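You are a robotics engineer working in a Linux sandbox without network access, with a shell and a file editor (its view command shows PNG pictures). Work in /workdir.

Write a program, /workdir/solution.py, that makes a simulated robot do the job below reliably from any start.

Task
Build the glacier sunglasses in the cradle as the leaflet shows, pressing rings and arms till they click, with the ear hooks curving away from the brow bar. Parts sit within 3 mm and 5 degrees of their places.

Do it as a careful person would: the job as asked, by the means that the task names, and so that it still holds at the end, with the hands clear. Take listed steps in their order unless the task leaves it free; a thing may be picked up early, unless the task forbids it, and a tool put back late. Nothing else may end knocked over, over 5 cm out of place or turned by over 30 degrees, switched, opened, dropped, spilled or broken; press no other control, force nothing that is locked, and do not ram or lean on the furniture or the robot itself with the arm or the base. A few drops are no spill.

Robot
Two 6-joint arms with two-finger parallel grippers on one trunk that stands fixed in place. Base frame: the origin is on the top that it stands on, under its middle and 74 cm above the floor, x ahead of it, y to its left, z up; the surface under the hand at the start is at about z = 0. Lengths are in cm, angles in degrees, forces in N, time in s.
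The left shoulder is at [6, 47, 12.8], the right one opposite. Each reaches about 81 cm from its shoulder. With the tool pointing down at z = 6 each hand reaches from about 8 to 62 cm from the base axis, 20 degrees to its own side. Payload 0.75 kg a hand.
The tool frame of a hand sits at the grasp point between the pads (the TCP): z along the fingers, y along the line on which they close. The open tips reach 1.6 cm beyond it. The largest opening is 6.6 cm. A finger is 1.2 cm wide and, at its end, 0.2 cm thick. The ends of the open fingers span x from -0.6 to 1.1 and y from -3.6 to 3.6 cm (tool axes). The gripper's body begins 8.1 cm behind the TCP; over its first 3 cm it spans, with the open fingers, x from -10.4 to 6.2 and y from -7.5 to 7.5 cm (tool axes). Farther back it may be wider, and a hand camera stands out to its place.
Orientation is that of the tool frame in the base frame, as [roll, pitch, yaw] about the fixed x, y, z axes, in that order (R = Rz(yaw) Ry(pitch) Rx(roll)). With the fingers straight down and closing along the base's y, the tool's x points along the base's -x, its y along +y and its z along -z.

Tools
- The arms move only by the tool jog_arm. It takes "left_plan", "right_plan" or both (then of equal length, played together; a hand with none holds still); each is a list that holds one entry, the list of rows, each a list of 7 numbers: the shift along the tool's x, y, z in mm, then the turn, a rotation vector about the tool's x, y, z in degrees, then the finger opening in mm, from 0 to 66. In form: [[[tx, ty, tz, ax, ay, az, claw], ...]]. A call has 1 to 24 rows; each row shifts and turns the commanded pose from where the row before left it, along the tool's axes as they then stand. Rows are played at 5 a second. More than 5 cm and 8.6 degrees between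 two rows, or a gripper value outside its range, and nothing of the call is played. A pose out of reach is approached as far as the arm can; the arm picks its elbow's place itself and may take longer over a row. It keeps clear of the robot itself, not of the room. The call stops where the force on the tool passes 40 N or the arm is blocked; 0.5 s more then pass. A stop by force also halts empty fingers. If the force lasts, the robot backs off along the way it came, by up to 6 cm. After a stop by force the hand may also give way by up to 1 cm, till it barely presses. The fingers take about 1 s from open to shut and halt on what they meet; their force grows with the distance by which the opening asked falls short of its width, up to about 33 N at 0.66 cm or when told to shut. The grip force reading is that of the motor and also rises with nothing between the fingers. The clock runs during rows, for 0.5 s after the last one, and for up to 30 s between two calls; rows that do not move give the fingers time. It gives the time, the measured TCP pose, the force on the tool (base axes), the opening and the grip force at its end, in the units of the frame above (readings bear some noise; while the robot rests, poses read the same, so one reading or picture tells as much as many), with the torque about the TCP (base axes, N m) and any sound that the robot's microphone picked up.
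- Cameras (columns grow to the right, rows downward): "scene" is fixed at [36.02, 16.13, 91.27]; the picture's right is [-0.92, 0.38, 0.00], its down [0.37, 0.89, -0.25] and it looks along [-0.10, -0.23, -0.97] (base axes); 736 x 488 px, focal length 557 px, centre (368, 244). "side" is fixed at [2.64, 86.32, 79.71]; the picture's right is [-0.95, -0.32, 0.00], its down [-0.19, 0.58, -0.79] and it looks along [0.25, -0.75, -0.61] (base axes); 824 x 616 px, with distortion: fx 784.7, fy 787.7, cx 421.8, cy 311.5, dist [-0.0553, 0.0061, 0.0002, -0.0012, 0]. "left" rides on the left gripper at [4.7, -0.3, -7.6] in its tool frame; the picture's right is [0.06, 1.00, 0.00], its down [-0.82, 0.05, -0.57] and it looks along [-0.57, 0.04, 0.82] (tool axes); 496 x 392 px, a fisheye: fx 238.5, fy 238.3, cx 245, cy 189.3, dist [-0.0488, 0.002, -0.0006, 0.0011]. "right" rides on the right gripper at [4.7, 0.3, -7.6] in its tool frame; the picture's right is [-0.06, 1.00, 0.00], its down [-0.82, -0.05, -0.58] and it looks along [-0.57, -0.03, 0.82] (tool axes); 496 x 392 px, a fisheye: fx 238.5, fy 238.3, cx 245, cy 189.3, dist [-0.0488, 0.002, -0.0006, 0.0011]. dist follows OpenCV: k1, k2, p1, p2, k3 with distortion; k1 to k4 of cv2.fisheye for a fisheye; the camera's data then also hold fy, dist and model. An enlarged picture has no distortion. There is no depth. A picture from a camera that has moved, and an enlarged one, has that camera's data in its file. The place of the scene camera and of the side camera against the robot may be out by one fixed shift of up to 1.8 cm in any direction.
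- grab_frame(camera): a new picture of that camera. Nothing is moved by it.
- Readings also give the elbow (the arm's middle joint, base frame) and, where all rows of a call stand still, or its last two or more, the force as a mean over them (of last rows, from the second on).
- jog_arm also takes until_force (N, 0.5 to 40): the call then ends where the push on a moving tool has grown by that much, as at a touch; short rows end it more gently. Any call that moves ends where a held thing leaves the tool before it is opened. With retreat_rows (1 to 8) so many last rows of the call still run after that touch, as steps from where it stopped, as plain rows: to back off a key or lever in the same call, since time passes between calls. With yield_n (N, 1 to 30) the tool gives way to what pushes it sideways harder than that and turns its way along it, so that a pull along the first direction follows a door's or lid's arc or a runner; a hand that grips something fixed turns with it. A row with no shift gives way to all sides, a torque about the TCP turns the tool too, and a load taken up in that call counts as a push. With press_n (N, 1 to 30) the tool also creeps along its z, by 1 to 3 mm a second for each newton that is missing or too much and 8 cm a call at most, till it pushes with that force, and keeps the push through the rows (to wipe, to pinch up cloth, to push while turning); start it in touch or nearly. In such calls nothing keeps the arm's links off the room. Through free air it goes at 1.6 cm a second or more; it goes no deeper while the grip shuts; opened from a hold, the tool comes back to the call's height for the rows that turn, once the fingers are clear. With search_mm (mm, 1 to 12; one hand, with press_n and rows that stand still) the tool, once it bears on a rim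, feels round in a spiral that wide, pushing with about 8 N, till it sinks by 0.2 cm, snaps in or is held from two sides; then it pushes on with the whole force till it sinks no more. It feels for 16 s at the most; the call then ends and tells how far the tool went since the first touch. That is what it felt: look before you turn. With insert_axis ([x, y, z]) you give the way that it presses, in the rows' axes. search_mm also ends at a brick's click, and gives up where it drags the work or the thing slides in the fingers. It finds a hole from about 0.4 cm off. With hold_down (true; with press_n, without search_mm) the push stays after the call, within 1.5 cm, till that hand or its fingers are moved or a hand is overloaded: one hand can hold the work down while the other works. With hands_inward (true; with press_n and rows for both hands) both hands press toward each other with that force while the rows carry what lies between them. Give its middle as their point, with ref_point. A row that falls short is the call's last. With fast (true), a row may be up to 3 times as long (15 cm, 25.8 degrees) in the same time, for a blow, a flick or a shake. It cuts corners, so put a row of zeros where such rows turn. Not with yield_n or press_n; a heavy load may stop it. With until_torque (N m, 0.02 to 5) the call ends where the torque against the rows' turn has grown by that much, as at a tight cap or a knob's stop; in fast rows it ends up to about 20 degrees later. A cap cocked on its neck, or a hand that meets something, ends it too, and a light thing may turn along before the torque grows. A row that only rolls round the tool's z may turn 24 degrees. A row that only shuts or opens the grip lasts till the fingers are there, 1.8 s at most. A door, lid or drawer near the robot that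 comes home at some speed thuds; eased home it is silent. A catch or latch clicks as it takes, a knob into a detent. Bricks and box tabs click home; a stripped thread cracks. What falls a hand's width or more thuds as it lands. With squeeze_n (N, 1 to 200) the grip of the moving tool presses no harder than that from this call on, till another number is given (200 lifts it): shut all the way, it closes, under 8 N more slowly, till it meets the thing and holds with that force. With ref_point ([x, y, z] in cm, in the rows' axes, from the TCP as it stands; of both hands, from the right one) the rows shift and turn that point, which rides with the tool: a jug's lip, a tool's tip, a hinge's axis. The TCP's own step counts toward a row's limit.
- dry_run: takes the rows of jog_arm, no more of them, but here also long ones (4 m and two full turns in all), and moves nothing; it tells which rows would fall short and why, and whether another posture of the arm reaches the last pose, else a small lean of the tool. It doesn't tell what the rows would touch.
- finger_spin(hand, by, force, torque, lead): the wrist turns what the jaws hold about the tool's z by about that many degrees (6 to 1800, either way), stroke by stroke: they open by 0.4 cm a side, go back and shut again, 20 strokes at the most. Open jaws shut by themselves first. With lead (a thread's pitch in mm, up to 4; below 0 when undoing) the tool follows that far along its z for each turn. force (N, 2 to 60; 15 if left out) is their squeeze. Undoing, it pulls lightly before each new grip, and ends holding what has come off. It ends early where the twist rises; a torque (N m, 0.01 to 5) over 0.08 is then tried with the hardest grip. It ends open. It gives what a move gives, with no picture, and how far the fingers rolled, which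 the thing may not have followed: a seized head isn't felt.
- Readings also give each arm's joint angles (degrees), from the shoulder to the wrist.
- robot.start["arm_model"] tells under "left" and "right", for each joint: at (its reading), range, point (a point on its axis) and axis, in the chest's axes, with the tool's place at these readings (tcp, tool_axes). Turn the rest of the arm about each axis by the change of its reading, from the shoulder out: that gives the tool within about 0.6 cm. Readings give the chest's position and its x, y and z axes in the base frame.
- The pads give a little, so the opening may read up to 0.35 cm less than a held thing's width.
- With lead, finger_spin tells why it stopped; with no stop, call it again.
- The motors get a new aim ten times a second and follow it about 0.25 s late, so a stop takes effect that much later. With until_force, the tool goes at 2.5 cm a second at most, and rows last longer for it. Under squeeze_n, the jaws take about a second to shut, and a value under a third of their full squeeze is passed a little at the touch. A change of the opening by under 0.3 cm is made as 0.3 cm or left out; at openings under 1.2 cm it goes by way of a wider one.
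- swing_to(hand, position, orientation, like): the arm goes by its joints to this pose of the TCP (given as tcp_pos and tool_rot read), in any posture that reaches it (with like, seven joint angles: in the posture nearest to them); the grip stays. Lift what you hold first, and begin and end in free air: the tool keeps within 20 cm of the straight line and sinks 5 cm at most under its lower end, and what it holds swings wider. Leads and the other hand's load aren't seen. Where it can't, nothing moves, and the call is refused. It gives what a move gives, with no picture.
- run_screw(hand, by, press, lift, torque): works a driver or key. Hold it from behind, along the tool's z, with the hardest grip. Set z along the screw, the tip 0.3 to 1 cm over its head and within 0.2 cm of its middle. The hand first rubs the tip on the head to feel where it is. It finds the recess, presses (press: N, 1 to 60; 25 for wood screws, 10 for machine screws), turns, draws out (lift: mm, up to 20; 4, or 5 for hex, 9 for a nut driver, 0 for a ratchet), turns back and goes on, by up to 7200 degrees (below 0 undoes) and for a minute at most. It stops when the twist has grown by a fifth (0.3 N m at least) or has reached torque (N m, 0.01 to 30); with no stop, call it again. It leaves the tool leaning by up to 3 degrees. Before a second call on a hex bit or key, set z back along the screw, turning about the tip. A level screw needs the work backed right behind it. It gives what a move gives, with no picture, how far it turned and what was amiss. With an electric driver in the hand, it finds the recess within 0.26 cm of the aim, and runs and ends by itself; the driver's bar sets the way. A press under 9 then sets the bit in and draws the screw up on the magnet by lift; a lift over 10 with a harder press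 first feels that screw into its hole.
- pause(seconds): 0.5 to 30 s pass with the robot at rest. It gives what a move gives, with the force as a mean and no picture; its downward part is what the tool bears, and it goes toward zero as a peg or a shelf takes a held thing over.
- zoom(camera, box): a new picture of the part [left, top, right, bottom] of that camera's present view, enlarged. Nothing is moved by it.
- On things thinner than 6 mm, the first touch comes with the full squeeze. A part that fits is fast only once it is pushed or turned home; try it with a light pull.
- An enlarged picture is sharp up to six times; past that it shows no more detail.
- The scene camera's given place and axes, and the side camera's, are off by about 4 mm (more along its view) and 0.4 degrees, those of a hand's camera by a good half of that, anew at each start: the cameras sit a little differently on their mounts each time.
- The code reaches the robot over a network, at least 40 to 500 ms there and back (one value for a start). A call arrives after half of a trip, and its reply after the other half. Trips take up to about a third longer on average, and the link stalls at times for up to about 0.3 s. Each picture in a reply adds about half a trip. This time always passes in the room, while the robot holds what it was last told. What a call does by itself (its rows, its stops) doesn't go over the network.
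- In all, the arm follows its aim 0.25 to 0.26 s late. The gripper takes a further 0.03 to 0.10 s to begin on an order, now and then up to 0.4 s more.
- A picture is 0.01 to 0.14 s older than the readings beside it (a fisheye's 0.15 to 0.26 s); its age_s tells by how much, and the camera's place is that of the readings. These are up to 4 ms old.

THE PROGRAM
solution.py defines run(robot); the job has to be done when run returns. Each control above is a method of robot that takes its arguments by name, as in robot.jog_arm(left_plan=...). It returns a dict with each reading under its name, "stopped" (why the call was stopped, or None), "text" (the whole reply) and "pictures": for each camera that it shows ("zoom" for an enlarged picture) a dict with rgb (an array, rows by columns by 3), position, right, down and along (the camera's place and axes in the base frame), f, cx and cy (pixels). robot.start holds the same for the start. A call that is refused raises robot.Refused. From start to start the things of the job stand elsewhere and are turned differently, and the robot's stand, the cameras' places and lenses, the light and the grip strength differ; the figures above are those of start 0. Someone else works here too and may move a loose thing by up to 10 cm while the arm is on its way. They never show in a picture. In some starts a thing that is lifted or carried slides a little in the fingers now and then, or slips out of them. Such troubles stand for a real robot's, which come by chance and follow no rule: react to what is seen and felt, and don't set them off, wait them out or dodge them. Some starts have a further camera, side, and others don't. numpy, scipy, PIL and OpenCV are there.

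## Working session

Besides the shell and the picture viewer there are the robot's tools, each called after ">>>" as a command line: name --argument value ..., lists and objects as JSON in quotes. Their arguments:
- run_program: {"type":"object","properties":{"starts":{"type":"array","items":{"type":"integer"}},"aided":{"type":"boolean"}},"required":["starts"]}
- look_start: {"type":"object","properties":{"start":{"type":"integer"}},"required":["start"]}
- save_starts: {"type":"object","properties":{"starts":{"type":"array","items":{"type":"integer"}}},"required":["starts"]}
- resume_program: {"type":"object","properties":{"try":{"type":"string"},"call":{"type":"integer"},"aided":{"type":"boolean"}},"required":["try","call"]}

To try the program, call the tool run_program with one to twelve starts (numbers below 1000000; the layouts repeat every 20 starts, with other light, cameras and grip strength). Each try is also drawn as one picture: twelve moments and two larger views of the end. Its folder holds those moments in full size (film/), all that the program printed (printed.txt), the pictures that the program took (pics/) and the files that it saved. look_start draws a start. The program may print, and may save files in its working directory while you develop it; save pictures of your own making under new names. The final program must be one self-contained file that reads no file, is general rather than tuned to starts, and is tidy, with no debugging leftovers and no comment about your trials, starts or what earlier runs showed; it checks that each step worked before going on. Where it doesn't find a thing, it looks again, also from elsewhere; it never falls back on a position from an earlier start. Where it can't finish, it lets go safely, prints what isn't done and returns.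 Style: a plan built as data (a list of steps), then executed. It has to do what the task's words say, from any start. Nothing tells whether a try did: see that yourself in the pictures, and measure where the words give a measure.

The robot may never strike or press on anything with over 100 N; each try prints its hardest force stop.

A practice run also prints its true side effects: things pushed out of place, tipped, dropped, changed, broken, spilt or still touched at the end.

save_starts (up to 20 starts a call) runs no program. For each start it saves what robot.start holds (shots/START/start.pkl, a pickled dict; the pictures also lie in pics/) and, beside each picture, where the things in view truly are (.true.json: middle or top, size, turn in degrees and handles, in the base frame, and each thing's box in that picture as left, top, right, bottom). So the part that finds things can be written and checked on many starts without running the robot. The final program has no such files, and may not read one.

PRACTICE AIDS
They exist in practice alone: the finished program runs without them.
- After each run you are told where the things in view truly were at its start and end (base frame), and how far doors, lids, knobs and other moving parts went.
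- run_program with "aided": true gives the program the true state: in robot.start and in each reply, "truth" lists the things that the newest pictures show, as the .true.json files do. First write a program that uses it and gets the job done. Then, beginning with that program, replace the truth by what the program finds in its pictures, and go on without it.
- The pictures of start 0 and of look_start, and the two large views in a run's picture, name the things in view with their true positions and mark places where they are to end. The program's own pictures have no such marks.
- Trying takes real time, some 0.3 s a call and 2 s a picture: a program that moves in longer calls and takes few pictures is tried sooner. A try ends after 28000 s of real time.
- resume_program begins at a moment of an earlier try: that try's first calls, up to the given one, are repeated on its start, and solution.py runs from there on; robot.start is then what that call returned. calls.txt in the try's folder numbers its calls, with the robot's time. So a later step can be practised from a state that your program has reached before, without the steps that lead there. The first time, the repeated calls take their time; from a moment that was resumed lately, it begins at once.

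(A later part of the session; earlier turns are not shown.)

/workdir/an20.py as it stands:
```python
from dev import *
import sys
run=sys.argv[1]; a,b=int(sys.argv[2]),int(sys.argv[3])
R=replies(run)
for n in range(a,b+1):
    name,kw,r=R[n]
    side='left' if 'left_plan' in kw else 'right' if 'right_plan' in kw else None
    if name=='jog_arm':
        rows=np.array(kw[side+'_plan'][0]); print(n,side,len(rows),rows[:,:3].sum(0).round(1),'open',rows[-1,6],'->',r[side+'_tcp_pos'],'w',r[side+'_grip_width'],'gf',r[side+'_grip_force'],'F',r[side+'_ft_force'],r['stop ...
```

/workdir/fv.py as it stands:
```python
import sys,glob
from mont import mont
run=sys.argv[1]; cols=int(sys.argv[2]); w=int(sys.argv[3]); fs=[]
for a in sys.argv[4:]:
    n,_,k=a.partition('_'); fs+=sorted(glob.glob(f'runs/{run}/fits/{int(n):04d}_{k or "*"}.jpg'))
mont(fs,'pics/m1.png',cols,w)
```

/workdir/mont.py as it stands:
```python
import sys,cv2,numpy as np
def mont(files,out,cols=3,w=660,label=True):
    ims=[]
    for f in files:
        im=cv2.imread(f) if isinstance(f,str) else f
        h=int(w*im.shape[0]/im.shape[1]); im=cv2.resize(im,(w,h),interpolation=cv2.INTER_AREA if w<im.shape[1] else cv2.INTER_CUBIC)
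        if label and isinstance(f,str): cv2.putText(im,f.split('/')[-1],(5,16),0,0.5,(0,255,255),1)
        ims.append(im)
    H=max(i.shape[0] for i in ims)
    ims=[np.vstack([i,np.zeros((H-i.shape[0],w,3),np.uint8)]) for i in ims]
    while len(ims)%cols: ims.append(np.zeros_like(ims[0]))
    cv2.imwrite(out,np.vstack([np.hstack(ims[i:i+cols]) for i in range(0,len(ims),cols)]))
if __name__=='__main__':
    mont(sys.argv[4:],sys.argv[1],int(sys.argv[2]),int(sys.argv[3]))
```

>>> run_program --starts '[41,42,44,45,49,50,52,53,54,55,56,57]' --aided true

```text
start 41: the program ran to its end; ended at 2177 s after 1278 calls; force stops 0; side effects: none; picture: runs/021_start41/film.png
truly, at the start (base frame, cm): glacier frame middle [39.2, 21.7, 2.2], turned -34.0 degrees; dark lens middle [31.0, 26.2, 1.9], turned -90.0 degrees; side shield middle [41.9, 3.8, 2.1], turned 92.0 degrees; ear hook middle [41.1, -15.3, 3.7], turned -90.0 degrees; dark lens middle [31.0, 17.2, 1.9], turned -90.0 degrees; side shield middle [41.5, -10.3, 2.1], turned -90.0 degrees; ear hook middle [41.1, -19.8, 3.7], turned -90.0 degrees; lens ring middle [31.0, -8.8, 1.9], turned -90.0 degrees; temple arm middle [42.7, 7.8, 6.4], turned -90.0 degrees; lens ring middle [31.0, -17.8, 1.9], turned -90.0 degrees; temple arm middle [42.7, 1.8, 6.4], turned -90.0 degrees; frame cradle middle [33.0, 4.7, 1.9], turned -90.0 degrees; small parts board middle [35.5, 4.7, 1.7], turned -90.0 degrees; glacier sunglasses leaflet middle [59.6, 9.5, 13.3], turned -91.0 degrees
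truly, at the end (base frame, cm): glacier frame middle [32.8, 4.7, 3.2], turned -89.0 degrees; dark lens middle [32.7, 8.3, 2.9], turned -39.0 degrees; side shield middle [33.4, 11.8, 5.3], turned 91.0 degrees; ear hook middle [32.7, -2.4, 14.8], turned -88.0 degrees; dark lens middle [32.8, 1.1, 2.9], turned -99.0 degrees; side shield middle [33.7, -2.3, 5.3], turned -89.0 degrees; ear hook middle [32.4, 11.8, 14.8], turned -89.0 degrees; lens ring middle [32.7, 8.3, 3.3], turned -75.0 degrees; temple arm middle [33.4, 11.8, 8.8], turned -88.0 degrees; lens ring middle [32.8, 1.1, 3.3], turned -89.0 degrees; temple arm middle [33.7, -2.3, 8.8], turned -89.0 degrees; frame cradle middle [32.7, 4.7, 1.9], turned -90.0 degrees; orange cloth middle [35.6, -52.7, 2.0], its own corners [[30.0, -47.7, 0.1], [26.5, -54.2, 0.8], [45.3, -55.9, 0.1], [40.4, -43.5, 0.1]], 23% lying open; purple t-shirt middle [38.3, 63.3, 4.8], its own corners (two of the hem, then the upper outer ends) [[37.4, 72.7, 0.8], [40.1, 62.3, 0.6], [25.3, 71.4, 1.6], [44.2, 70.2, 0.5]], the middle of its top edge [35.0, 52.3, 0.9], 12% lying open; small parts board middle [35.1, 4.7, 1.7], turned -90.0 degrees; laundry tray middle [36.0, 62.5, 2.5], turned 180.0 degrees
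left lens: the lens slipped out of the left hand
left shield: the shield is not in its place
The sunglasses are built.

start 42: the program ran to its end; ended at 2684 s after 1593 calls; force stops 0; side effects: none; picture: runs/021_start42/film.png
truly, at the start (base frame, cm): glacier frame middle [38.9, 17.2, 2.1], turned -29.0 degrees; dark lens middle [31.0, 21.2, 2.0], turned -90.0 degrees; side shield middle [39.9, -10.0, 2.1], turned 12.0 degrees; ear hook middle [41.1, -20.3, 3.7], turned -90.0 degrees; dark lens middle [31.0, 12.2, 1.9], turned -90.0 degrees; side shield middle [41.5, -15.3, 2.1], turned -90.0 degrees; ear hook middle [41.1, -24.8, 3.7], turned -90.0 degrees; lens ring middle [31.0, -13.8, 1.9], turned -90.0 degrees; temple arm middle [42.7, 2.8, 6.4], turned -90.0 degrees; lens ring middle [31.0, -22.8, 1.9], turned -90.0 degrees; temple arm middle [42.7, -3.2, 6.4], turned -90.0 degrees; frame cradle middle [33.0, -0.3, 1.9], turned -90.0 degrees; small parts board middle [35.5, -0.3, 1.7], turned -90.0 degrees; glacier sunglasses leaflet middle [59.0, -2.2, 13.3], turned -90.0 degrees
truly, at the end (base frame, cm): glacier frame middle [32.3, -0.5, 3.2], turned -91.0 degrees; dark lens middle [32.4, 3.1, 2.9], turned -92.0 degrees; side shield middle [33.0, -7.5, 5.3], turned 89.0 degrees; ear hook middle [32.0, -7.5, 14.8], turned -92.0 degrees; dark lens middle [32.2, -4.1, 2.9], turned -90.0 degrees; side shield middle [33.3, 6.6, 5.3], turned -90.0 degrees; ear hook middle [32.3, 6.6, 14.8], turned -91.0 degrees; lens ring middle [32.4, 3.1, 3.3], turned -94.0 degrees; temple arm middle [33.3, 6.6, 8.8], turned -90.0 degrees; lens ring middle [32.3, -4.1, 3.3], turned -91.0 degrees; temple arm middle [33.0, -7.5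, 8.8], turned -93.0 degrees; frame cradle middle [32.3, -0.6, 1.9], turned -92.0 degrees; orange cloth middle [35.7, -57.7, 2.0], its own corners [[30.0, -52.7, 0.1], [26.6, -59.2, 0.8], [45.3, -60.8, 0.1], [40.5, -48.5, 0.1]], 23% lying open; purple t-shirt middle [38.2, 58.3, 4.8], its own corners (two of the hem, then the upper outer ends) [[37.4, 67.7, 0.8], [40.1, 57.3, 0.6], [25.3, 66.4, 1.6], [44.2, 65.3, 0.5]], the middle of its top edge [35.0, 47.3, 0.9], 12% lying open; small parts board middle [34.8, -0.6, 1.7], turned -91.0 degrees; laundry tray middle [36.0, 57.5, 2.5], turned -180.0 degrees
left lens: the frame slipped out of the right hand
The sunglasses are built.

start 44: the program ran to its end; ended at 61 s after 72 calls; force stops 0; side effects: none; picture: runs/021_start44/film.png
truly, at the start (base frame, cm): glacier frame middle [41.3, 23.1, 2.1], turned -105.0 degrees; dark lens middle [31.0, 26.2, 1.9], turned -90.0 degrees; side shield middle [46.6, -3.7, 1.5], turned -11.0 degrees; ear hook middle [41.1, -15.3, 3.7], turned -90.0 degrees; dark lens middle [31.0, 17.2, 1.9], turned -90.0 degrees; side shield middle [40.3, -9.0, 2.1], turned 71.0 degrees; ear hook middle [41.1, -19.8, 3.7], turned -90.0 degrees; lens ring middle [31.0, -8.8, 1.9], turned -90.0 degrees; temple arm middle [42.7, 7.8, 6.4], turned -90.0 degrees; lens ring middle [31.0, -17.8, 1.9], turned -90.0 degrees; temple arm middle [42.7, 1.8, 6.4], turned -90.0 degrees; frame cradle middle [33.0, 4.7, 1.9], turned -90.0 degrees; small parts board middle [35.5, 4.7, 1.7], turned -90.0 degrees; glacier sunglasses leaflet middle [59.8, 1.8, 13.3], turned -87.0 degrees
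truly, at the end (base frame, cm): glacier frame middle [41.3, 23.1, 2.1], turned -105.0 degrees; dark lens middle [31.0, 26.2, 1.9], turned -90.0 degrees; side shield middle [46.6, -3.7, 1.5], turned -11.0 degrees; ear hook middle [41.1, -15.3, 3.7], turned -90.0 degrees; dark lens middle [31.0, 17.2, 1.9], turned -90.0 degrees; side shield middle [40.3, -9.0, 2.1], turned 71.0 degrees; ear hook middle [41.1, -19.8, 3.7], turned -90.0 degrees; lens ring middle [31.0, -8.8, 1.9], turned -90.0 degrees; temple arm middle [42.7, 7.8, 6.4], turned -90.0 degrees; lens ring middle [31.0, -17.8, 1.9], turned -90.0 degrees; temple arm middle [42.7, 1.8, 6.4], turned -90.0 degrees; frame cradle middle [33.0, 4.7, 1.9], turned -90.0 degrees; small parts board middle [35.5, 4.7, 1.7], turned -90.0 degrees; glacier sunglasses leaflet middle [59.8, 1.8, 13.3], turned -87.0 degrees
survey: there is no free way for the left hand
survey: there is no free way for the left hand
survey: there is no free way for the left hand
survey: there is no free way for the left hand
survey: there is no free way for the left hand
survey: there is no free way for the left hand
survey: there is no free way for the left hand
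survey: there is no free way for the left hand
The hands could not be taken away: there is no free way for the left hand
Not done: frame, left lens, right lens, left ring, right ring, left arm, right arm, left shield, right shield, left hook, right hook.

start 45: the program ran to its end; ended at 2531 s after 1191 calls; force stops 0; side effects: none; picture: runs/021_start45/film.png
truly, at the start (base frame, cm): glacier frame middle [41.5, 16.2, 2.1], turned -90.0 degrees; dark lens middle [31.0, 21.2, 1.9], turned -90.0 degrees; side shield middle [43.8, -14.3, 2.1], turned -174.0 degrees; ear hook middle [41.1, -20.3, 3.7], turned -90.0 degrees; dark lens middle [31.0, 12.2, 1.9], turned -90.0 degrees; side shield middle [45.4, -6.7, 2.1], turned -126.0 degrees; ear hook middle [41.1, -24.8, 3.7], turned -90.0 degrees; lens ring middle [31.0, -13.8, 1.9], turned -90.0 degrees; temple arm middle [42.7, 2.8, 6.4], turned -90.0 degrees; lens ring middle [31.0, -22.8, 1.9], turned -90.0 degrees; temple arm middle [42.7, -3.2, 6.4], turned -90.0 degrees; frame cradle middle [33.0, -0.3, 1.9], turned -90.0 degrees; small parts board middle [35.5, -0.3, 1.7], turned -90.0 degrees; glacier sunglasses leaflet middle [59.1, -0.8, 13.3], turned -91.0 degrees
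truly, at the end (base frame, cm): glacier frame middle [32.7, -0.6, 3.2], turned -89.0 degrees; dark lens middle [32.8, -4.2, 2.9], turned -84.0 degrees; side shield middle [33.6, -7.6, 5.3], turned -90.0 degrees; ear hook middle [32.6, -7.7, 14.8], turned -90.0 degrees; dark lens middle [32.6, 3.0, 2.9], turned -86.0 degrees; side shield middle [33.4, 6.5, 5.3], turned -89.0 degrees; ear hook middle [32.4, 6.5, 14.8], turned -89.0 degrees; lens ring middle [32.7, 3.0, 3.3], turned -94.0 degrees; temple arm middle [33.4, 6.5, 8.8], turned -89.0 degrees; lens ring middle [32.7, -4.2, 3.3], turned -90.0 degrees; temple arm middle [33.6, -7.6, 8.8], turned -90.0 degrees; frame cradle middle [32.8, -0.4, 1.9], turned -90.0 degrees; orange cloth middle [35.6, -57.7, 2.0], its own corners [[30.0, -52.7, 0.1], [26.5, -59.2, 0.8], [45.3, -60.9, 0.1], [40.4, -48.5, 0.1]], 23% lying open; purple t-shirt middle [38.3, 58.3, 4.8], its own corners (two of the hem, then the upper outer ends) [[37.4, 67.7, 0.8], [40.1, 57.3, 0.6], [25.3, 66.4, 1.6], [44.2, 65.2, 0.5]], the middle of its top edge [35.0, 47.3, 0.9], 12% lying open; small parts board middle [35.2, -0.5, 1.7], turned -90.0 degrees; laundry tray middle [36.0, 57.5, 2.5], turned 180.0 degrees
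right ring: the ring does not go straight down
The sunglasses are built.

start 49: the program ran to its end; ended at 2238 s after 1275 calls; force stops 0; side effects: none; picture: runs/021_start49/film.png
truly, at the start (base frame, cm): glacier frame middle [41.5, 21.2, 2.1], turned -90.0 degrees; dark lens middle [31.0, 26.2, 1.9], turned -90.0 degrees; side shield middle [41.5, -5.3, 2.1], turned -90.0 degrees; ear hook middle [41.1, -15.3, 3.7], turned -90.0 degrees; dark lens middle [31.0, 17.2, 1.9], turned -90.0 degrees; side shield middle [41.2, -2.5, 2.1], turned 98.0 degrees; ear hook middle [41.1, -19.8, 3.7], turned -90.0 degrees; lens ring middle [31.0, -8.8, 1.9], turned -90.0 degrees; temple arm middle [42.7, 7.8, 6.4], turned -90.0 degrees; lens ring middle [31.0, -17.8, 1.9], turned -90.0 degrees; temple arm middle [42.7, 1.8, 6.4], turned -90.0 degrees; frame cradle middle [33.0, 4.7, 1.9], turned -90.0 degrees; small parts board middle [35.5, 4.7, 1.7], turned -90.0 degrees; glacier sunglasses leaflet middle [59.0, 1.2, 13.3], turned -88.0 degrees; purple t-shirt middle [38.3, 63.3, 4.8], its own corners (two of the hem, then the upper outer ends) [[37.4, 72.7, 0.8], [40.1, 62.3, 0.6], [25.3, 71.4, 1.6], [44.2, 70.2, 0.5]], the middle of its top edge [35.0, 52.3, 0.9], 12% lying open; laundry tray middle [36.0, 62.5, 2.5], turned 180.0 degrees
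truly, at the end (base frame, cm): glacier frame middle [32.7, 4.4, 3.2], turned -90.0 degrees; dark lens middle [32.7, 0.8, 2.9], turned -90.0 degrees; side shield middle [33.5, 11.5, 5.3], turned -89.0 degrees; ear hook middle [32.5, -2.6, 14.8], turned -90.0 degrees; dark lens middle [32.7, 8.0, 2.9], turned -93.0 degrees; side shield middle [33.5, -2.6, 5.3], turned 90.0 degrees; ear hook middle [32.5, 11.4, 14.8], turned -89.0 degrees; lens ring middle [32.7, 8.0, 3.3], turned -89.0 degrees; temple arm middle [33.5, 11.5, 8.8], turned -89.0 degrees; lens ring middle [32.7, 0.8, 3.3], turned -88.0 degrees; temple arm middle [33.5, -2.6, 8.8], turned -90.0 degrees; frame cradle middle [32.7, 4.5, 1.9], turned -90.0 degrees; orange cloth middle [35.6, -52.7, 2.0], its own corners [[30.0, -47.7, 0.1], [26.5, -54.2, 0.8], [45.3, -55.9, 0.1], [40.4, -43.5, 0.1]], 23% lying open; purple t-shirt middle [38.3, 63.3, 4.8], its own corners (two of the hem, then the upper outer ends) [[37.4, 72.7, 0.8], [40.1, 62.3, 0.6], [25.3, 71.4, 1.6], [44.2, 70.2, 0.5]], the middle of its top edge [35.0, 52.3, 0.9], 12% lying open; small parts board middle [35.1, 4.5, 1.7], turned -90.0 degrees; laundry tray middle [36.0, 62.5, 2.5], turned 180.0 degrees
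left lens: the lens does not go straight down
The sunglasses are built.

start 50: the program ran to its end; ended at 2226 s after 1158 calls; force stops 0; side effects: none; picture: runs/021_start50/film.png
truly, at the start (base frame, cm): glacier frame middle [41.5, 16.2, 2.1], turned -90.0 degrees; dark lens middle [31.0, 21.2, 1.9], turned -90.0 degrees; side shield middle [39.4, -11.1, 2.1], turned 178.0 degrees; ear hook middle [41.1, -20.3, 3.7], turned -90.0 degrees; dark lens middle [31.0, 12.2, 1.9], turned -90.0 degrees; side shield middle [44.8, -16.8, 2.1], turned -12.0 degrees; ear hook middle [41.1, -24.8, 3.7], turned -90.0 degrees; lens ring middle [31.0, -13.8, 1.9], turned -90.0 degrees; temple arm middle [42.7, 2.8, 6.4], turned -90.0 degrees; lens ring middle [31.0, -22.8, 1.9], turned -90.0 degrees; temple arm middle [42.7, -3.2, 6.4], turned -90.0 degrees; frame cradle middle [33.0, -0.3, 1.9], turned -90.0 degrees; small parts board middle [35.5, -0.3, 1.7], turned -90.0 degrees; glacier sunglasses leaflet middle [59.0, 4.5, 13.3], turned -89.0 degrees
truly, at the end (base frame, cm): glacier frame middle [32.7, -0.5, 3.2], turned -89.0 degrees; dark lens middle [32.6, 3.1, 2.9], turned -98.0 degrees; side shield middle [33.6, -7.5, 5.3], turned 90.0 degrees; ear hook middle [32.6, -7.6, 14.8], turned -90.0 degrees; dark lens middle [32.7, -4.1, 2.9], turned -89.0 degrees; side shield middle [33.3, 6.5, 5.3], turned -88.0 degrees; ear hook middle [32.4, 6.5, 14.8], turned -88.0 degrees; lens ring middle [32.6, 3.1, 3.3], turned -92.0 degrees; temple arm middle [33.4, 6.6, 8.8], turned -88.0 degrees; lens ring middle [32.7, -4.1, 3.3], turned -88.0 degrees; temple arm middle [33.6, -7.5, 8.8], turned -90.0 degrees; frame cradle middle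 [32.7, -0.4, 1.9], turned -91.0 degrees; orange cloth middle [35.6, -57.7, 2.0], its own corners [[30.0, -52.7, 0.1], [26.5, -59.2, 0.8], [45.3, -60.9, 0.1], [40.4, -48.5, 0.1]], 23% lying open; purple t-shirt middle [38.3, 58.3, 4.8], its own corners (two of the hem, then the upper outer ends) [[37.4, 67.7, 0.8], [40.1, 57.3, 0.6], [25.3, 66.4, 1.6], [44.2, 65.2, 0.5]], the middle of its top edge [35.0, 47.3, 0.9], 12% lying open; small parts board middle [35.1, -0.5, 1.7], turned -91.0 degrees; laundry tray middle [36.0, 57.5, 2.5], turned 180.0 degrees
The sunglasses are built.

start 52: the program ran to its end; ended at 2429 s after 1270 calls; force stops 0; side effects: none; picture: runs/021_start52/film.png
truly, at the start (base frame, cm): glacier frame middle [41.5, 16.2, 2.1], turned -90.0 degrees; dark lens middle [31.0, 21.2, 1.9], turned -90.0 degrees; side shield middle [45.4, -9.5, 2.1], turned -128.0 degrees; ear hook middle [41.1, -20.3, 3.7], turned -90.0 degrees; dark lens middle [31.0, 12.2, 1.9], turned -90.0 degrees; side shield middle [39.8, -12.2, 2.1], turned -117.0 degrees; ear hook middle [41.1, -24.8, 3.7], turned -90.0 degrees; lens ring middle [31.0, -13.8, 1.9], turned -90.0 degrees; temple arm middle [42.7, 2.8, 6.4], turned -90.0 degrees; lens ring middle [31.0, -22.8, 1.9], turned -90.0 degrees; temple arm middle [42.7, -3.2, 6.4], turned -90.0 degrees; frame cradle middle [33.0, -0.3, 1.9], turned -90.0 degrees; small parts board middle [35.5, -0.3, 1.7], turned -90.0 degrees; glacier sunglasses leaflet middle [59.4, -4.4, 13.3], turned -92.0 degrees
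truly, at the end (base frame, cm): glacier frame middle [32.7, -0.6, 3.2], turned -91.0 degrees; dark lens middle [32.8, 3.1, 2.9], turned -104.0 degrees; side shield middle [33.7, 6.4, 5.3], turned -90.0 degrees; ear hook middle [32.4, -7.6, 14.8], turned -91.0 degrees; dark lens middle [32.7, -4.2, 2.9], turned -87.0 degrees; side shield middle [33.4, -7.7, 5.3], turned 88.0 degrees; ear hook middle [32.7, 6.5, 14.8], turned -90.0 degrees; lens ring middle [32.8, 3.0, 3.3], turned -92.0 degrees; temple arm middle [33.6, 6.4, 8.8], turned -90.0 degrees; lens ring middle [32.7, -4.2, 3.3], turned -91.0 degrees; temple arm middle [33.4, -7.7, 8.8], turned -91.0 degrees; frame cradle middle [32.7, -0.5, 1.9], turned -90.0 degrees; orange cloth middle [35.6, -57.7, 2.0], its own corners [[30.0, -52.7, 0.1], [26.5, -59.2, 0.8], [45.3, -60.9, 0.1], [40.4, -48.5, 0.1]], 23% lying open; purple t-shirt middle [38.3, 58.3, 4.8], its own corners (two of the hem, then the upper outer ends) [[37.4, 67.7, 0.8], [40.1, 57.3, 0.6], [25.3, 66.4, 1.6], [44.2, 65.2, 0.5]], the middle of its top edge [35.0, 47.3, 0.9], 12% lying open; small parts board middle [35.1, -0.5, 1.7], turned -90.0 degrees; laundry tray middle [36.0, 57.5, 2.5], turned 180.0 degrees
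left ring: the ring does not go straight down
The sunglasses are built.

start 53: the program ran to its end; ended at 2877 s after 1631 calls; force stops 0; side effects: none; picture: runs/021_start53/film.png
truly, at the start (base frame, cm): glacier frame middle [39.6, 19.1, 2.0], turned -162.0 degrees; dark lens middle [31.0, 21.2, 1.9], turned -90.0 degrees; side shield middle [42.9, -8.6, 2.1], turned -99.0 degrees; ear hook middle [41.1, -20.3, 3.7], turned -90.0 degrees; dark lens middle [31.0, 12.2, 1.9], turned -90.0 degrees; side shield middle [47.5, -15.6, 0.5], turned -97.0 degrees; ear hook middle [41.1, -24.8, 3.7], turned -90.0 degrees; lens ring middle [31.0, -13.8, 1.9], turned -90.0 degrees; temple arm middle [42.7, 2.8, 6.4], turned -90.0 degrees; lens ring middle [31.0, -22.8, 1.9], turned -90.0 degrees; temple arm middle [42.7, -3.2, 6.4], turned -90.0 degrees; frame cradle middle [33.0, -0.3, 1.9], turned -90.0 degrees; small parts board middle [35.5, -0.3, 1.7], turned -90.0 degrees; glacier sunglasses leaflet middle [59.5, 1.1, 13.3], turned -88.0 degrees
truly, at the end (base frame, cm): glacier frame middle [35.6, -2.6, 3.2], turned -97.0 degrees; dark lens middle [35.2, -6.2, 2.9], turned -99.0 degrees; side shield middle [37.3, 4.2, 5.3], turned -97.0 degrees; ear hook middle [34.6, -9.6, 14.8], turned -98.0 degrees; dark lens middle [36.1, 0.9, 2.9], turned -92.0 degrees; side shield middle [35.6, -9.7, 5.3], turned -98.0 degrees; ear hook middle [36.4, 4.4, 14.8], turned -97.0 degrees; lens ring middle [36.1, 1.0, 3.3], turned -99.0 degrees; temple arm middle [37.3, 4.3, 8.8], turned -97.0 degrees; lens ring middle [35.2, -6.2, 3.3], turned -91.0 degrees; temple arm middle [35.5, -9.7, 8.8], turned -98.0 degrees; orange cloth middle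 [35.7, -57.7, 2.0], its own corners [[30.0, -52.7, 0.1], [26.6, -59.2, 0.8], [45.3, -60.8, 0.1], [40.5, -48.5, 0.1]], 23% lying open; frame cradle middle [35.7, -2.5, 1.9], turned -98.0 degrees; purple t-shirt middle [38.2, 58.3, 4.8], its own corners (two of the hem, then the upper outer ends) [[37.4, 67.7, 0.8], [40.1, 57.3, 0.6], [25.3, 66.4, 1.6], [44.2, 65.3, 0.5]], the middle of its top edge [35.0, 47.3, 0.9], 12% lying open; small parts board middle [37.1, -2.2, 1.7], turned -93.0 degrees; laundry tray middle [36.0, 57.5, 2.5], turned -180.0 degrees
left lens: the lens slipped out of the left hand
left lens: the lens is not in its place
left lens: the lens is not in its place
left lens: the lens is not in its place
left lens: the lens is not in its place
left lens: the lens is not in its place
The sunglasses are built.

start 54: the program ran to its end; ended at 2471 s after 1203 calls; force stops 0; side effects: none; picture: runs/021_start54/film.png
truly, at the start (base frame, cm): glacier frame middle [41.6, 18.9, 2.1], turned 113.0 degrees; dark lens middle [31.0, 21.2, 1.9], turned -90.0 degrees; side shield middle [41.5, -10.3, 2.1], turned -90.0 degrees; ear hook middle [41.1, -20.3, 3.7], turned -90.0 degrees; dark lens middle [31.0, 12.2, 1.9], turned -90.0 degrees; side shield middle [41.5, -15.3, 2.1], turned -90.0 degrees; ear hook middle [41.1, -24.8, 3.7], turned -90.0 degrees; lens ring middle [31.0, -13.8, 1.9], turned -90.0 degrees; temple arm middle [42.7, 2.8, 6.4], turned -90.0 degrees; lens ring middle [31.0, -22.8, 1.9], turned -90.0 degrees; temple arm middle [42.7, -3.2, 6.4], turned -90.0 degrees; frame cradle middle [33.0, -0.3, 1.9], turned -90.0 degrees; small parts board middle [35.5, -0.3, 1.7], turned -90.0 degrees; glacier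 sunglasses leaflet middle [59.6, 5.1, 13.3], turned -93.0 degrees
truly, at the end (base frame, cm): glacier frame middle [32.8, -0.4, 3.2], turned -89.0 degrees; dark lens middle [32.8, -4.0, 2.9], turned -87.0 degrees; side shield middle [33.5, 6.6, 5.3], turned -88.0 degrees; ear hook middle [32.7, -7.5, 14.8], turned -89.0 degrees; dark lens middle [32.8, 3.2, 2.9], turned -90.0 degrees; side shield middle [33.7, -7.4, 5.3], turned -91.0 degrees; ear hook middle [32.5, 6.7, 14.8], turned -88.0 degrees; lens ring middle [32.7, 3.2, 3.3], turned -88.0 degrees; temple arm middle [33.5, 6.7, 8.8], turned -88.0 degrees; lens ring middle [32.8, -4.0, 3.3], turned -90.0 degrees; temple arm middle [33.7, -7.4, 8.8], turned -90.0 degrees; frame cradle middle [32.8, -0.4, 1.9], turned -91.0 degrees; orange cloth middle [35.6, -57.7, 2.0], its own corners [[30.0, -52.7, 0.1], [26.5, -59.2, 0.8], [45.3, -60.9, 0.1], [40.4, -48.5, 0.1]], 23% lying open; purple t-shirt middle [38.3, 58.3, 4.8], its own corners (two of the hem, then the upper outer ends) [[37.4, 67.7, 0.8], [40.1, 57.3, 0.6], [25.3, 66.4, 1.6], [44.2, 65.2, 0.5]], the middle of its top edge [35.0, 47.3, 0.9], 12% lying open; small parts board middle [35.1, -0.5, 1.7], turned -91.0 degrees; laundry tray middle [36.0, 57.5, 2.5], turned 180.0 degrees
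The sunglasses are built.

start 55: the program ran to its end; ended at 2436 s after 1247 calls; force stops 0; side effects: none; picture: runs/021_start55/film.png
truly, at the start (base frame, cm): glacier frame middle [41.5, 16.2, 2.1], turned -90.0 degrees; dark lens middle [31.0, 21.2, 1.9], turned -90.0 degrees; side shield middle [42.7, -7.5, 2.1], turned 178.0 degrees; ear hook middle [41.1, -20.3, 3.7], turned -90.0 degrees; dark lens middle [31.0, 12.2, 1.9], turned -90.0 degrees; side shield middle [44.2, -15.7, 2.1], turned 143.0 degrees; ear hook middle [41.1, -24.8, 3.7], turned -90.0 degrees; lens ring middle [31.0, -13.8, 1.9], turned -90.0 degrees; temple arm middle [42.7, 2.8, 6.4], turned -90.0 degrees; lens ring middle [31.0, -22.8, 1.9], turned -90.0 degrees; temple arm middle [42.7, -3.2, 6.4], turned -90.0 degrees; frame cradle middle [33.0, -0.3, 1.9], turned -90.0 degrees; small parts board middle [35.5, -0.3, 1.7], turned -90.0 degrees; glacier sunglasses leaflet middle [58.8, -2.3, 13.3], turned -86.0 degrees
truly, at the end (base frame, cm): glacier frame middle [32.6, -0.4, 3.2], turned -92.0 degrees; dark lens middle [32.7, 3.3, 2.9], turned -91.0 degrees; side shield middle [33.7, 6.6, 5.3], turned -91.0 degrees; ear hook middle [32.2, -7.5, 14.8], turned -92.0 degrees; dark lens middle [32.5, -4.0, 2.9], turned -65.0 degrees; side shield middle [33.1, -7.4, 5.3], turned 88.0 degrees; ear hook middle [32.6, 6.7, 14.8], turned -91.0 degrees; lens ring middle [32.7, 3.2, 3.3], turned -96.0 degrees; temple arm middle [33.6, 6.7, 8.8], turned -91.0 degrees; lens ring middle [32.5, -4.0, 3.3], turned -85.0 degrees; temple arm middle [33.2, -7.4, 8.8], turned -92.0 degrees; frame cradle middle [32.6, -0.4, 1.9], turned -91.0 degrees; orange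 cloth middle [35.7, -57.7, 2.0], its own corners [[30.0, -52.7, 0.1], [26.6, -59.2, 0.8], [45.3, -60.8, 0.1], [40.5, -48.5, 0.1]], 23% lying open; purple t-shirt middle [38.2, 58.3, 4.8], its own corners (two of the hem, then the upper outer ends) [[37.4, 67.7, 0.8], [40.1, 57.3, 0.6], [25.3, 66.4, 1.6], [44.2, 65.3, 0.5]], the middle of its top edge [35.0, 47.3, 0.9], 12% lying open; small parts board middle [35.1, -0.6, 1.7], turned -91.0 degrees; laundry tray middle [36.0, 57.5, 2.5], turned -180.0 degrees
left lens: the lens slipped out of the left hand
left ring: the ring does not go straight down
left shield: the shield is not in its place
The sunglasses are built.

start 56: the program ran to its end; ended at 944 s after 547 calls; force stops 0; side effects: none; picture: runs/021_start56/film.png
truly, at the start (base frame, cm): glacier frame middle [40.3, 23.4, 2.1], turned 61.0 degrees; dark lens middle [31.0, 26.2, 1.9], turned -90.0 degrees; side shield middle [45.4, -2.3, 2.1], turned -155.0 degrees; ear hook middle [41.1, -15.3, 3.7], turned -90.0 degrees; dark lens middle [31.0, 17.2, 1.9], turned -90.0 degrees; side shield middle [43.1, -9.6, 2.1], turned 100.0 degrees; ear hook middle [41.1, -19.8, 3.7], turned -90.0 degrees; lens ring middle [31.0, -8.8, 1.9], turned -90.0 degrees; temple arm middle [42.7, 7.8, 6.4], turned -90.0 degrees; lens ring middle [31.0, -17.8, 1.9], turned -90.0 degrees; temple arm middle [42.7, 1.8, 6.4], turned -90.0 degrees; frame cradle middle [33.0, 4.7, 1.9], turned -90.0 degrees; small parts board middle [35.5, 4.7, 1.7], turned -90.0 degrees; glacier sunglasses leaflet middle [59.2, 7.9, 13.3], turned -90.0 degrees
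truly, at the end (base frame, cm): glacier frame middle [33.2, 4.8, 3.2], turned -89.0 degrees; dark lens middle [33.2, 1.2, 2.9], turned -86.0 degrees; side shield middle [45.4, -2.3, 2.1], turned -155.0 degrees; ear hook middle [41.1, -15.3, 3.7], turned -90.0 degrees; dark lens middle [33.0, 8.4, 2.9], turned -89.0 degrees; side shield middle [43.1, -9.6, 2.1], turned 100.0 degrees; ear hook middle [41.1, -19.8, 3.7], turned -90.0 degrees; lens ring middle [21.4, 10.1, 0.3], turned -84.0 degrees; temple arm middle [42.7, 7.8, 6.4], turned -90.0 degrees; lens ring middle [31.0, -17.8, 1.9], turned -90.0 degrees; temple arm middle [42.7, 1.8, 6.4], turned -90.0 degrees; frame cradle middle [33.0, 4.6, 1.9], turned -90.0 degrees; orange cloth middle [35.7, -52.7, 2.0], its own corners [[30.0, -47.7, 0.1], [26.6, -54.2, 0.8], [45.3, -55.8, 0.1], [40.5, -43.5, 0.1]], 23% lying open; purple t-shirt middle [38.2, 63.3, 4.8], its own corners (two of the hem, then the upper outer ends) [[37.4, 72.7, 0.8], [40.1, 62.3, 0.6], [25.3, 71.4, 1.6], [44.2, 70.3, 0.5]], the middle of its top edge [35.0, 52.3, 0.9], 12% lying open; laundry tray middle [36.0, 62.5, 2.5], turned -180.0 degrees; small parts board middle [35.5, 4.7, 1.7], turned -90.0 degrees
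left ring: something holds the left hand up
left ring: something holds the left hand up
left ring: something holds the left hand up
left ring: something holds the left hand up
left ring: something holds the left hand up
left ring: something holds the left hand up
left ring: something holds the left hand up
left ring: something holds the left hand up
Not done: left ring, right ring, left arm, right arm, left shield, right shield, left hook, right hook.

start 57: the program ran to its end; ended at 2050 s after 1142 calls; force stops 0; side effects: none; picture: runs/021_start57/film.png
truly, at the start (base frame, cm): glacier frame middle [39.2, 24.4, 2.1], turned -166.0 degrees; dark lens middle [31.0, 26.2, 1.9], turned -90.0 degrees; side shield middle [43.2, 5.1, 2.1], turned -99.0 degrees; ear hook middle [41.1, -15.3, 3.7], turned -90.0 degrees; dark lens middle [31.0, 17.2, 1.9], turned -90.0 degrees; side shield middle [41.5, -10.3, 2.1], turned -90.0 degrees; ear hook middle [41.1, -19.8, 3.7], turned -90.0 degrees; lens ring middle [31.0, -8.8, 1.9], turned -90.0 degrees; temple arm middle [42.7, 7.8, 6.4], turned -90.0 degrees; lens ring middle [31.0, -17.8, 1.9], turned -90.0 degrees; temple arm middle [42.7, 1.8, 6.4], turned -90.0 degrees; frame cradle middle [33.0, 4.7, 1.9], turned -90.0 degrees; small parts board middle [35.5, 4.7, 1.7], turned -90.0 degrees; glacier sunglasses leaflet middle [58.5, 4.7, 13.3], turned -90.0 degrees
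truly, at the end (base frame, cm): glacier frame middle [32.9, 4.5, 3.2], turned -88.0 degrees; dark lens middle [32.7, 8.1, 2.9], turned -86.0 degrees; side shield middle [33.4, 11.6, 5.3], turned -87.0 degrees; ear hook middle [32.9, -2.5, 14.8], turned -89.0 degrees; dark lens middle [33.0, 1.0, 2.9], turned -84.0 degrees; side shield middle [33.9, -2.5, 5.3], turned -89.0 degrees; ear hook middle [32.5, 11.6, 14.8], turned -87.0 degrees; lens ring middle [32.8, 8.1, 3.3], turned -87.0 degrees; temple arm middle [33.4, 11.6, 8.8], turned -87.0 degrees; lens ring middle [33.0, 0.9, 3.3], turned -81.0 degrees; temple arm middle [33.9, -2.5, 8.8], turned -90.0 degrees; orange cloth middle [35.7, -52.7, 2.0], its own corners [[30.0, -47.7, 0.1], [26.6, -54.2, 0.8], [45.3, -55.8, 0.1], [40.5, -43.5, 0.1]], 23% lying open; frame cradle middle [32.9, 4.6, 1.9], turned -90.0 degrees; purple t-shirt middle [38.2, 63.3, 4.8], its own corners (two of the hem, then the upper outer ends) [[37.4, 72.7, 0.8], [40.1, 62.3, 0.6], [25.3, 71.4, 1.6], [44.2, 70.3, 0.5]], the middle of its top edge [35.0, 52.3, 0.9], 12% lying open; small parts board middle [35.3, 4.7, 1.7], turned -90.0 degrees; laundry tray middle [36.0, 62.5, 2.5], turned -180.0 degrees
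left shield: the shield is not in its place
The sunglasses are built.
```

```bash
cd /workdir; cut -c1-220 runs/021_start44/dev.txt | head -24; echo; grep -v "look@" runs/021_start56/dev.txt | cut -c1-160 | sed -n '/#### left ring/,$p' | head -40
```

```text
  look@4 t=2 1.2s l[0.01 -0.75 -0.13 | -2.3 -1.6 -0.4] r[1.47 -0.56 0.07 | -1.1 0.8 2.6] bo132/141 cr17/118 le0/21 le2/15 ri5/38 ri0/28 ar6/17 ar4/17 ho0/10
  look@6 t=4 0.2s l[0.00 0.00 0.00 | 0.0 0.0 0.0] 
  look@8 t=6 0.2s r[0.02 -0.01 0.01 | -0.0 -0.1 0.0] bo68/73 cr13/66 le0/12 le1/10 ri3/15 ri0/11 ar2/10
PRINT 8 survey: there is no free way for the left hand
  look@13 t=9 1.3s l[0.60 -0.78 0.06 | -2.5 -2.9 -0.6] r[1.46 -0.57 0.07 | -1.2 0.8 2.6] bo141/145 cr21/117 le0/21 le3/15 ri5/40 ri0/27 ar2/18 ar3/15
  look@15 t=12 0.3s l[0.00 0.00 0.00 | 0.0 0.0 0.0] 
  look@17 t=13 0.3s r[0.02 -0.02 0.01 | -0.0 0.0 -0.0] bo69/73 cr13/66 le0/12 le1/10 ri3/15 ri0/11 ar2/10
PRINT 17 survey: there is no free way for the left hand
  look@22 t=16 1.2s l[-0.10 -0.90 -0.18 | -2.6 -1.3 -0.4] r[1.56 -0.59 0.09 | -1.2 0.7 2.6] bo134/144 cr18/117 le0/21 le2/15 ri10/48 ri3/29 ar5/17 ar4/18
  look@24 t=19 0.6s l[0.00 0.00 0.00 | 0.0 0.0 0.0] 
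  look@26 t=21 0.2s r[0.00 -0.02 0.01 | -0.0 -0.0 0.0] bo67/73 cr9/65 le0/12 le2/10 ri5/24 ri2/17 ar2/10
PRINT 26 survey: there is no free way for the left hand
  look@31 t=24 1.3s l[-0.04 -0.71 -0.15 | -2.3 -1.4 -0.5] r[1.51 -0.58 0.08 | -1.2 0.8 2.6] bo132/141 cr18/117 le0/21 le2/15 ri5/35 ri0/30 ar6/17 ar4/18 ho0/10
  look@33 t=27 0.3s l[0.00 0.00 0.00 | 0.0 0.0 0.0] 
  look@35 t=28 0.2s r[0.03 -0.02 0.01 | -0.0 -0.1 -0.0] bo69/73 cr10/66 le0/12 le1/10 ri3/15 ri0/12 ar2/10
PRINT 35 survey: there is no free way for the left hand
  look@40 t=32 1.4s l[-0.05 -0.60 -0.11 | -2.2 -1.4 -0.5] r[1.63 -0.61 0.12 | -1.2 0.5 2.7] bo130/141 cr21/124 le0/21 le3/15 ri5/37 ri0/27 ar6/17 ar5/17
  look@42 t=34 0.6s l[0.00 0.00 0.00 | 0.0 0.0 0.0] 
  look@44 t=36 0.2s r[0.00 -0.02 0.00 | -0.0 -0.0 -0.0] bo70/72 cr8/65 le0/12 le2/10 ri3/16 ri1/10
PRINT 44 survey: there is no free way for the left hand
  look@49 t=39 1.2s l[0.00 0.00 0.00 | 0.0 0.0 0.0] r[0.00 0.00 0.00 | 0.0 0.0 0.0] 
  look@51 t=42 0.2s l[0.00 0.00 0.00 | 0.0 0.0 0.0] 
  look@53 t=44 0.2s r[1.49 -0.57 0.07 | -1.1 0.8 2.6] bo71/73 cr11/66 le0/12 le1/10 ri4/16 ri0/11 ar2/10
PRINT 53 survey: there is no free way for the left hand

#### left ring @306 t=497
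 =first_leg@306 ring 0.4 left w5.3/12 goal
 =first_leg@306 ring 0.7 right w5.3/24 goal
 =first_leg@306 ring 0.4 left w5.3/12 goal
grip@308 ring [-2.02 -13.51 1.63 | -0.1 0.2 0.2]
 =behold@313 ring [-2.02 -13.52 1.68 | 0.4 0.1 0.2] TRUE -2.0 -13.5 1.9 yaw 0 tilt 0 ERR -0.0 -0.0 0.0
 =behold@322 ring [-2.03 -13.50 1.67 | 0.4 0.0 0.2] TRUE -2.0 -13.5 1.9 yaw 0 tilt 0 ERR -0.0 -0.0 0.0
 =advance@328 -1.0 0.23 True F3 w6.61 c0
 =grip@330 [0.19 -0.02 0.58 | -0.3 0.4 -0.1] F-1 w5.22 c0
 =advance@334 1.0 1.00 True F-4 w5.22 c0
 =behold@337 ring [-0.19 -0.00 -0.64 | 0.1 -1.1 -0.4] TRUE -2.1 -13.5 3.1 yaw 0 tilt 0 ERR -0.0 -0.0 -0.0
 =behold@343 ring [-0.18 -0.00 -0.65 | 0.2 -1.4 -0.8] TRUE 0.1 3.6 6.5 yaw 0 tilt 0 ERR -0.1 0.0 0.0
 =behold@352 ring [-0.17 0.01 -0.66 | 0.4 -1.1 -0.9] TRUE 0.1 3.7 4.9 yaw 0 tilt 1 ERR -0.1 0.0 0.0
    refit ring [0.00 0.00 0.00 | -0.0 0.0 0.3] 186 0.78 3.3s TRUE 0.1 3.7 4.9 yaw 0 tilt 1 ERR -0.1 0.0 0.0
PRINT 354 left ring: something holds the left hand up
 =advance@360 1.0 1.50 True F-7 w5.22 c0
#### left ring @360 t=601
 =first_leg@360 ring 0.4 left w5.2/11 goal
 =behold@366 ring [-0.18 0.00 -0.65 | 0.1 -1.4 -1.2] TRUE -0.1 3.8 5.9 yaw -1 tilt 1 ERR -0.0 0.0 0.0
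 =behold@375 ring [-0.17 0.01 -0.66 | 0.5 -1.0 -1.2] TRUE -0.1 3.6 4.9 yaw -2 tilt 1 ERR 0.0 0.0 0.1
    refit ring [0.00 -0.00 0.00 | 0.0 0.0 -0.2] 206 0.79 3.6s TRUE -0.1 3.6 4.9 yaw -2 tilt 1 ERR 0.0 0.0 0.1
PRINT 376 left ring: something holds the left hand up
 =advance@382 1.0 1.50 True F-6 w5.22 c0
#### left ring @382 t=639
 =first_leg@382 ring 0.4 left w5.2/11 goal
 =behold@388 ring [-0.17 0.00 -0.65 | 0.2 -1.4 -1.1] TRUE -0.2 3.9 5.7 yaw -1 tilt 1 ERR 0.0 0.1 0.1
 =behold@397 ring [-0.17 0.01 -0.66 | 0.5 -0.9 -1.1] TRUE -0.1 3.7 4.9 yaw -2 tilt 1 ERR 0.0 0.0 0.0
    refit ring [0.00 -0.00 -0.00 | -0.0 0.1 -0.1] 209 0.81 3.1s TRUE -0.1 3.7 4.9 yaw -2 tilt 1 ERR 0.0 0.0 0.0
PRINT 399 left ring: something holds the left hand up
 =advance@405 1.0 1.50 True F-4 w5.22 c0
#### left ring @405 t=682
 =first_leg@405 ring 0.4 left w5.2/11 goal
 =behold@411 ring [-0.17 0.00 -0.65 | 0.3 -1.5 -1.0] TRUE -0.1 3.8 5.8 yaw -2 tilt 1 ERR -0.1 0.1 0.0
 =behold@420 ring [-0.18 0.01 -0.66 | 0.5 -0.9 -0.9] TRUE 0.0 3.7 5.0 yaw -1 tilt 1 ERR -0.1 0.1 -0.0
    refit ring [0.00 0.00 0.00 | -0.0 0.1 -3.1] 206 0.81 3.4s TRUE 0.0 3.7 5.0 yaw -1 tilt 1 ERR -0.1 0.1 -0.0
PRINT 422 left ring: something holds the left hand up
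 =advance@429 1.0 1.50 True F-6 w5.22 c0
#### left ring @429 t=725
 =first_leg@429 ring 0.4 left w5.2/11 goal
 =behold@435 ring [-0.18 -0.00 -0.65 | 0.9 -1.4 2.3] TRUE -0.1 3.8 5.9 yaw 2 tilt 1 ERR -0.1 0.1 -0.0
```

```bash
cd /workdir && python an20.py 021_start56 314 336 | cut -c1-150; for r in runs/021_*; do grep -h "=grip" $r/dev.txt | awk '{gsub(/\[/,""); if ($4>0.2||$4<-0.2||$2>0.2||$2<-0.2) print "'${r: -2}'",$0}'; done; python fv.py 021_start44 3 500 4_0 4_1 13_0 >/dev/null; ls runs/021_start44/pics | head -5
```

```text
314 left 2 [0. 0. 0.] open 64.80000000000001 -> [30.84, -8.19, 7.17] w 6.61 gf 0.0 F [-8.5, 16.5, -1.9]  []
315 left 16 [ 0.1 -1.  24.6] open 64.80000000000001 -> [31.1, -8.77, 5.18] w 6.61 gf 0.1 F [-0.9, 3.7, 4.3]  []
316 left 18 [ 2.1 -1.9  3.8] open 64.80000000000001 -> [30.95, -8.58, 4.56] w 6.61 gf 0.0 F [-6.5, 13.5, 0.2]  []
317 left 19 [-1.  -0.8 -1.6] open 64.80000000000001 -> [30.78, -8.54, 4.57] w 6.61 gf 0.0 F [-8.0, 18.7, -0.3]  []
318 left 19 [-1.7  0.6 -1.4] open 64.80000000000001 -> [30.86, -8.86, 4.9] w 6.61 gf 0.0 F [-0.3, 0.2, 1.6]  []
319 left 18 [1.7 0.5 0.9] open 64.80000000000001 -> [30.77, -8.65, 4.55] w 6.61 gf 0.1 F [-2.2, 5.3, 0.4]  []
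323 left 16 [-1.4  0.5 10.3] open 64.80000000000001 -> [30.92, -8.97, 3.78] w 6.61 gf 0.1 F [-4.1, 9.8, 1.3]  []
324 left 18 [0.5 0.  2.1] open 64.80000000000001 -> [31.07, -8.97, 3.51] w 6.61 gf 0.0 F [2.2, -7.0, 3.2]  []
325 left 19 [ 0.2 -1.  -0.5] open 64.80000000000001 -> [30.9, -8.89, 3.65] w 6.61 gf 0.1 F [-4.9, 13.6, 1.2]  []
326 left 3 [0.5 0.  2.3] open 64.80000000000001 -> [30.96, -9.06, 3.61] w 6.61 gf 0.0 F [2.3, -5.4, 4.2]  []
327 left 3 [0.4 0.  1.9] open 64.80000000000001 -> [30.99, -9.1, 3.55] w 6.61 gf 0.2 F [0.1, -1.2, 3.4]  []
328 left 2 [0.3 0.  1.3] open 64.80000000000001 -> [30.99, -9.1, 3.37] w 6.61 gf 0.1 F [2.0, -3.3, 3.4]  []
329 left 2 [0. 0. 0.] open 0.0 -> [30.9, -8.88, 2.71] w 5.22 gf 12.9 F [-2.0, 3.8, 1.3]  []
331 left 3 [-1.4  0.1 -6.9] open 0.0 -> [30.83, -8.81, 2.88] w 5.22 gf 12.7 F [-5.6, 12.2, -3.1]  []
332 left 3 [-2.   0.4 -6.7] open 0.0 -> [30.86, -8.84, 3.36] w 5.22 gf 12.7 F [-0.9, 2.1, -1.6]  []
333 left 2 [-1.   0.2 -3.3] open 0.0 -> [30.83, -8.79, 3.38] w 5.22 gf 12.9 F [-2.9, 5.1, -3.2]  []
334 left 2 [-1.3  0.3 -3.1] open 0.0 -> [30.84, -8.93, 3.8] w 5.22 gf 12.7 F [-1.1, 3.6, -4.3]  []
41  =grip@1110 -0.21 -0.08 0.04 | 0.0 0.1 -0.3] F3 w0.90 c4
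42  =grip@604 -0.00 -0.06 0.22 | 0.4 -0.2 -0.0] F4 w4.44 c0
42  =grip@759 -0.24 -0.03 -0.04 | 0.2 -0.5 -0.3] F6 w5.20 c0
45  =grip@253 -0.24 0.00 -0.01 | -0.0 -0.2 0.0] F4 w4.44 c0
45  =grip@756 0.01 -0.00 0.23 | 0.0 0.1 -0.0] F4 w0.85 c4
52  =grip@859 -0.23 -0.03 -0.02 | 0.1 -0.4 -0.0] F3 w0.87 c4
52  =grip@1073 -0.05 -0.06 0.24 | 0.5 -0.1 -0.4] F3 w0.90 c4
56  =grip@330 0.19 -0.02 0.58 | -0.3 0.4 -0.1] F-1 w5.22 c0
57  =grip@344 -0.02 0.01 0.22 | -0.2 -0.2 -0.2] F1 w5.24 c0
000_left.json
000_left.png
000_right.json
000_right.png
000_scene.json
```

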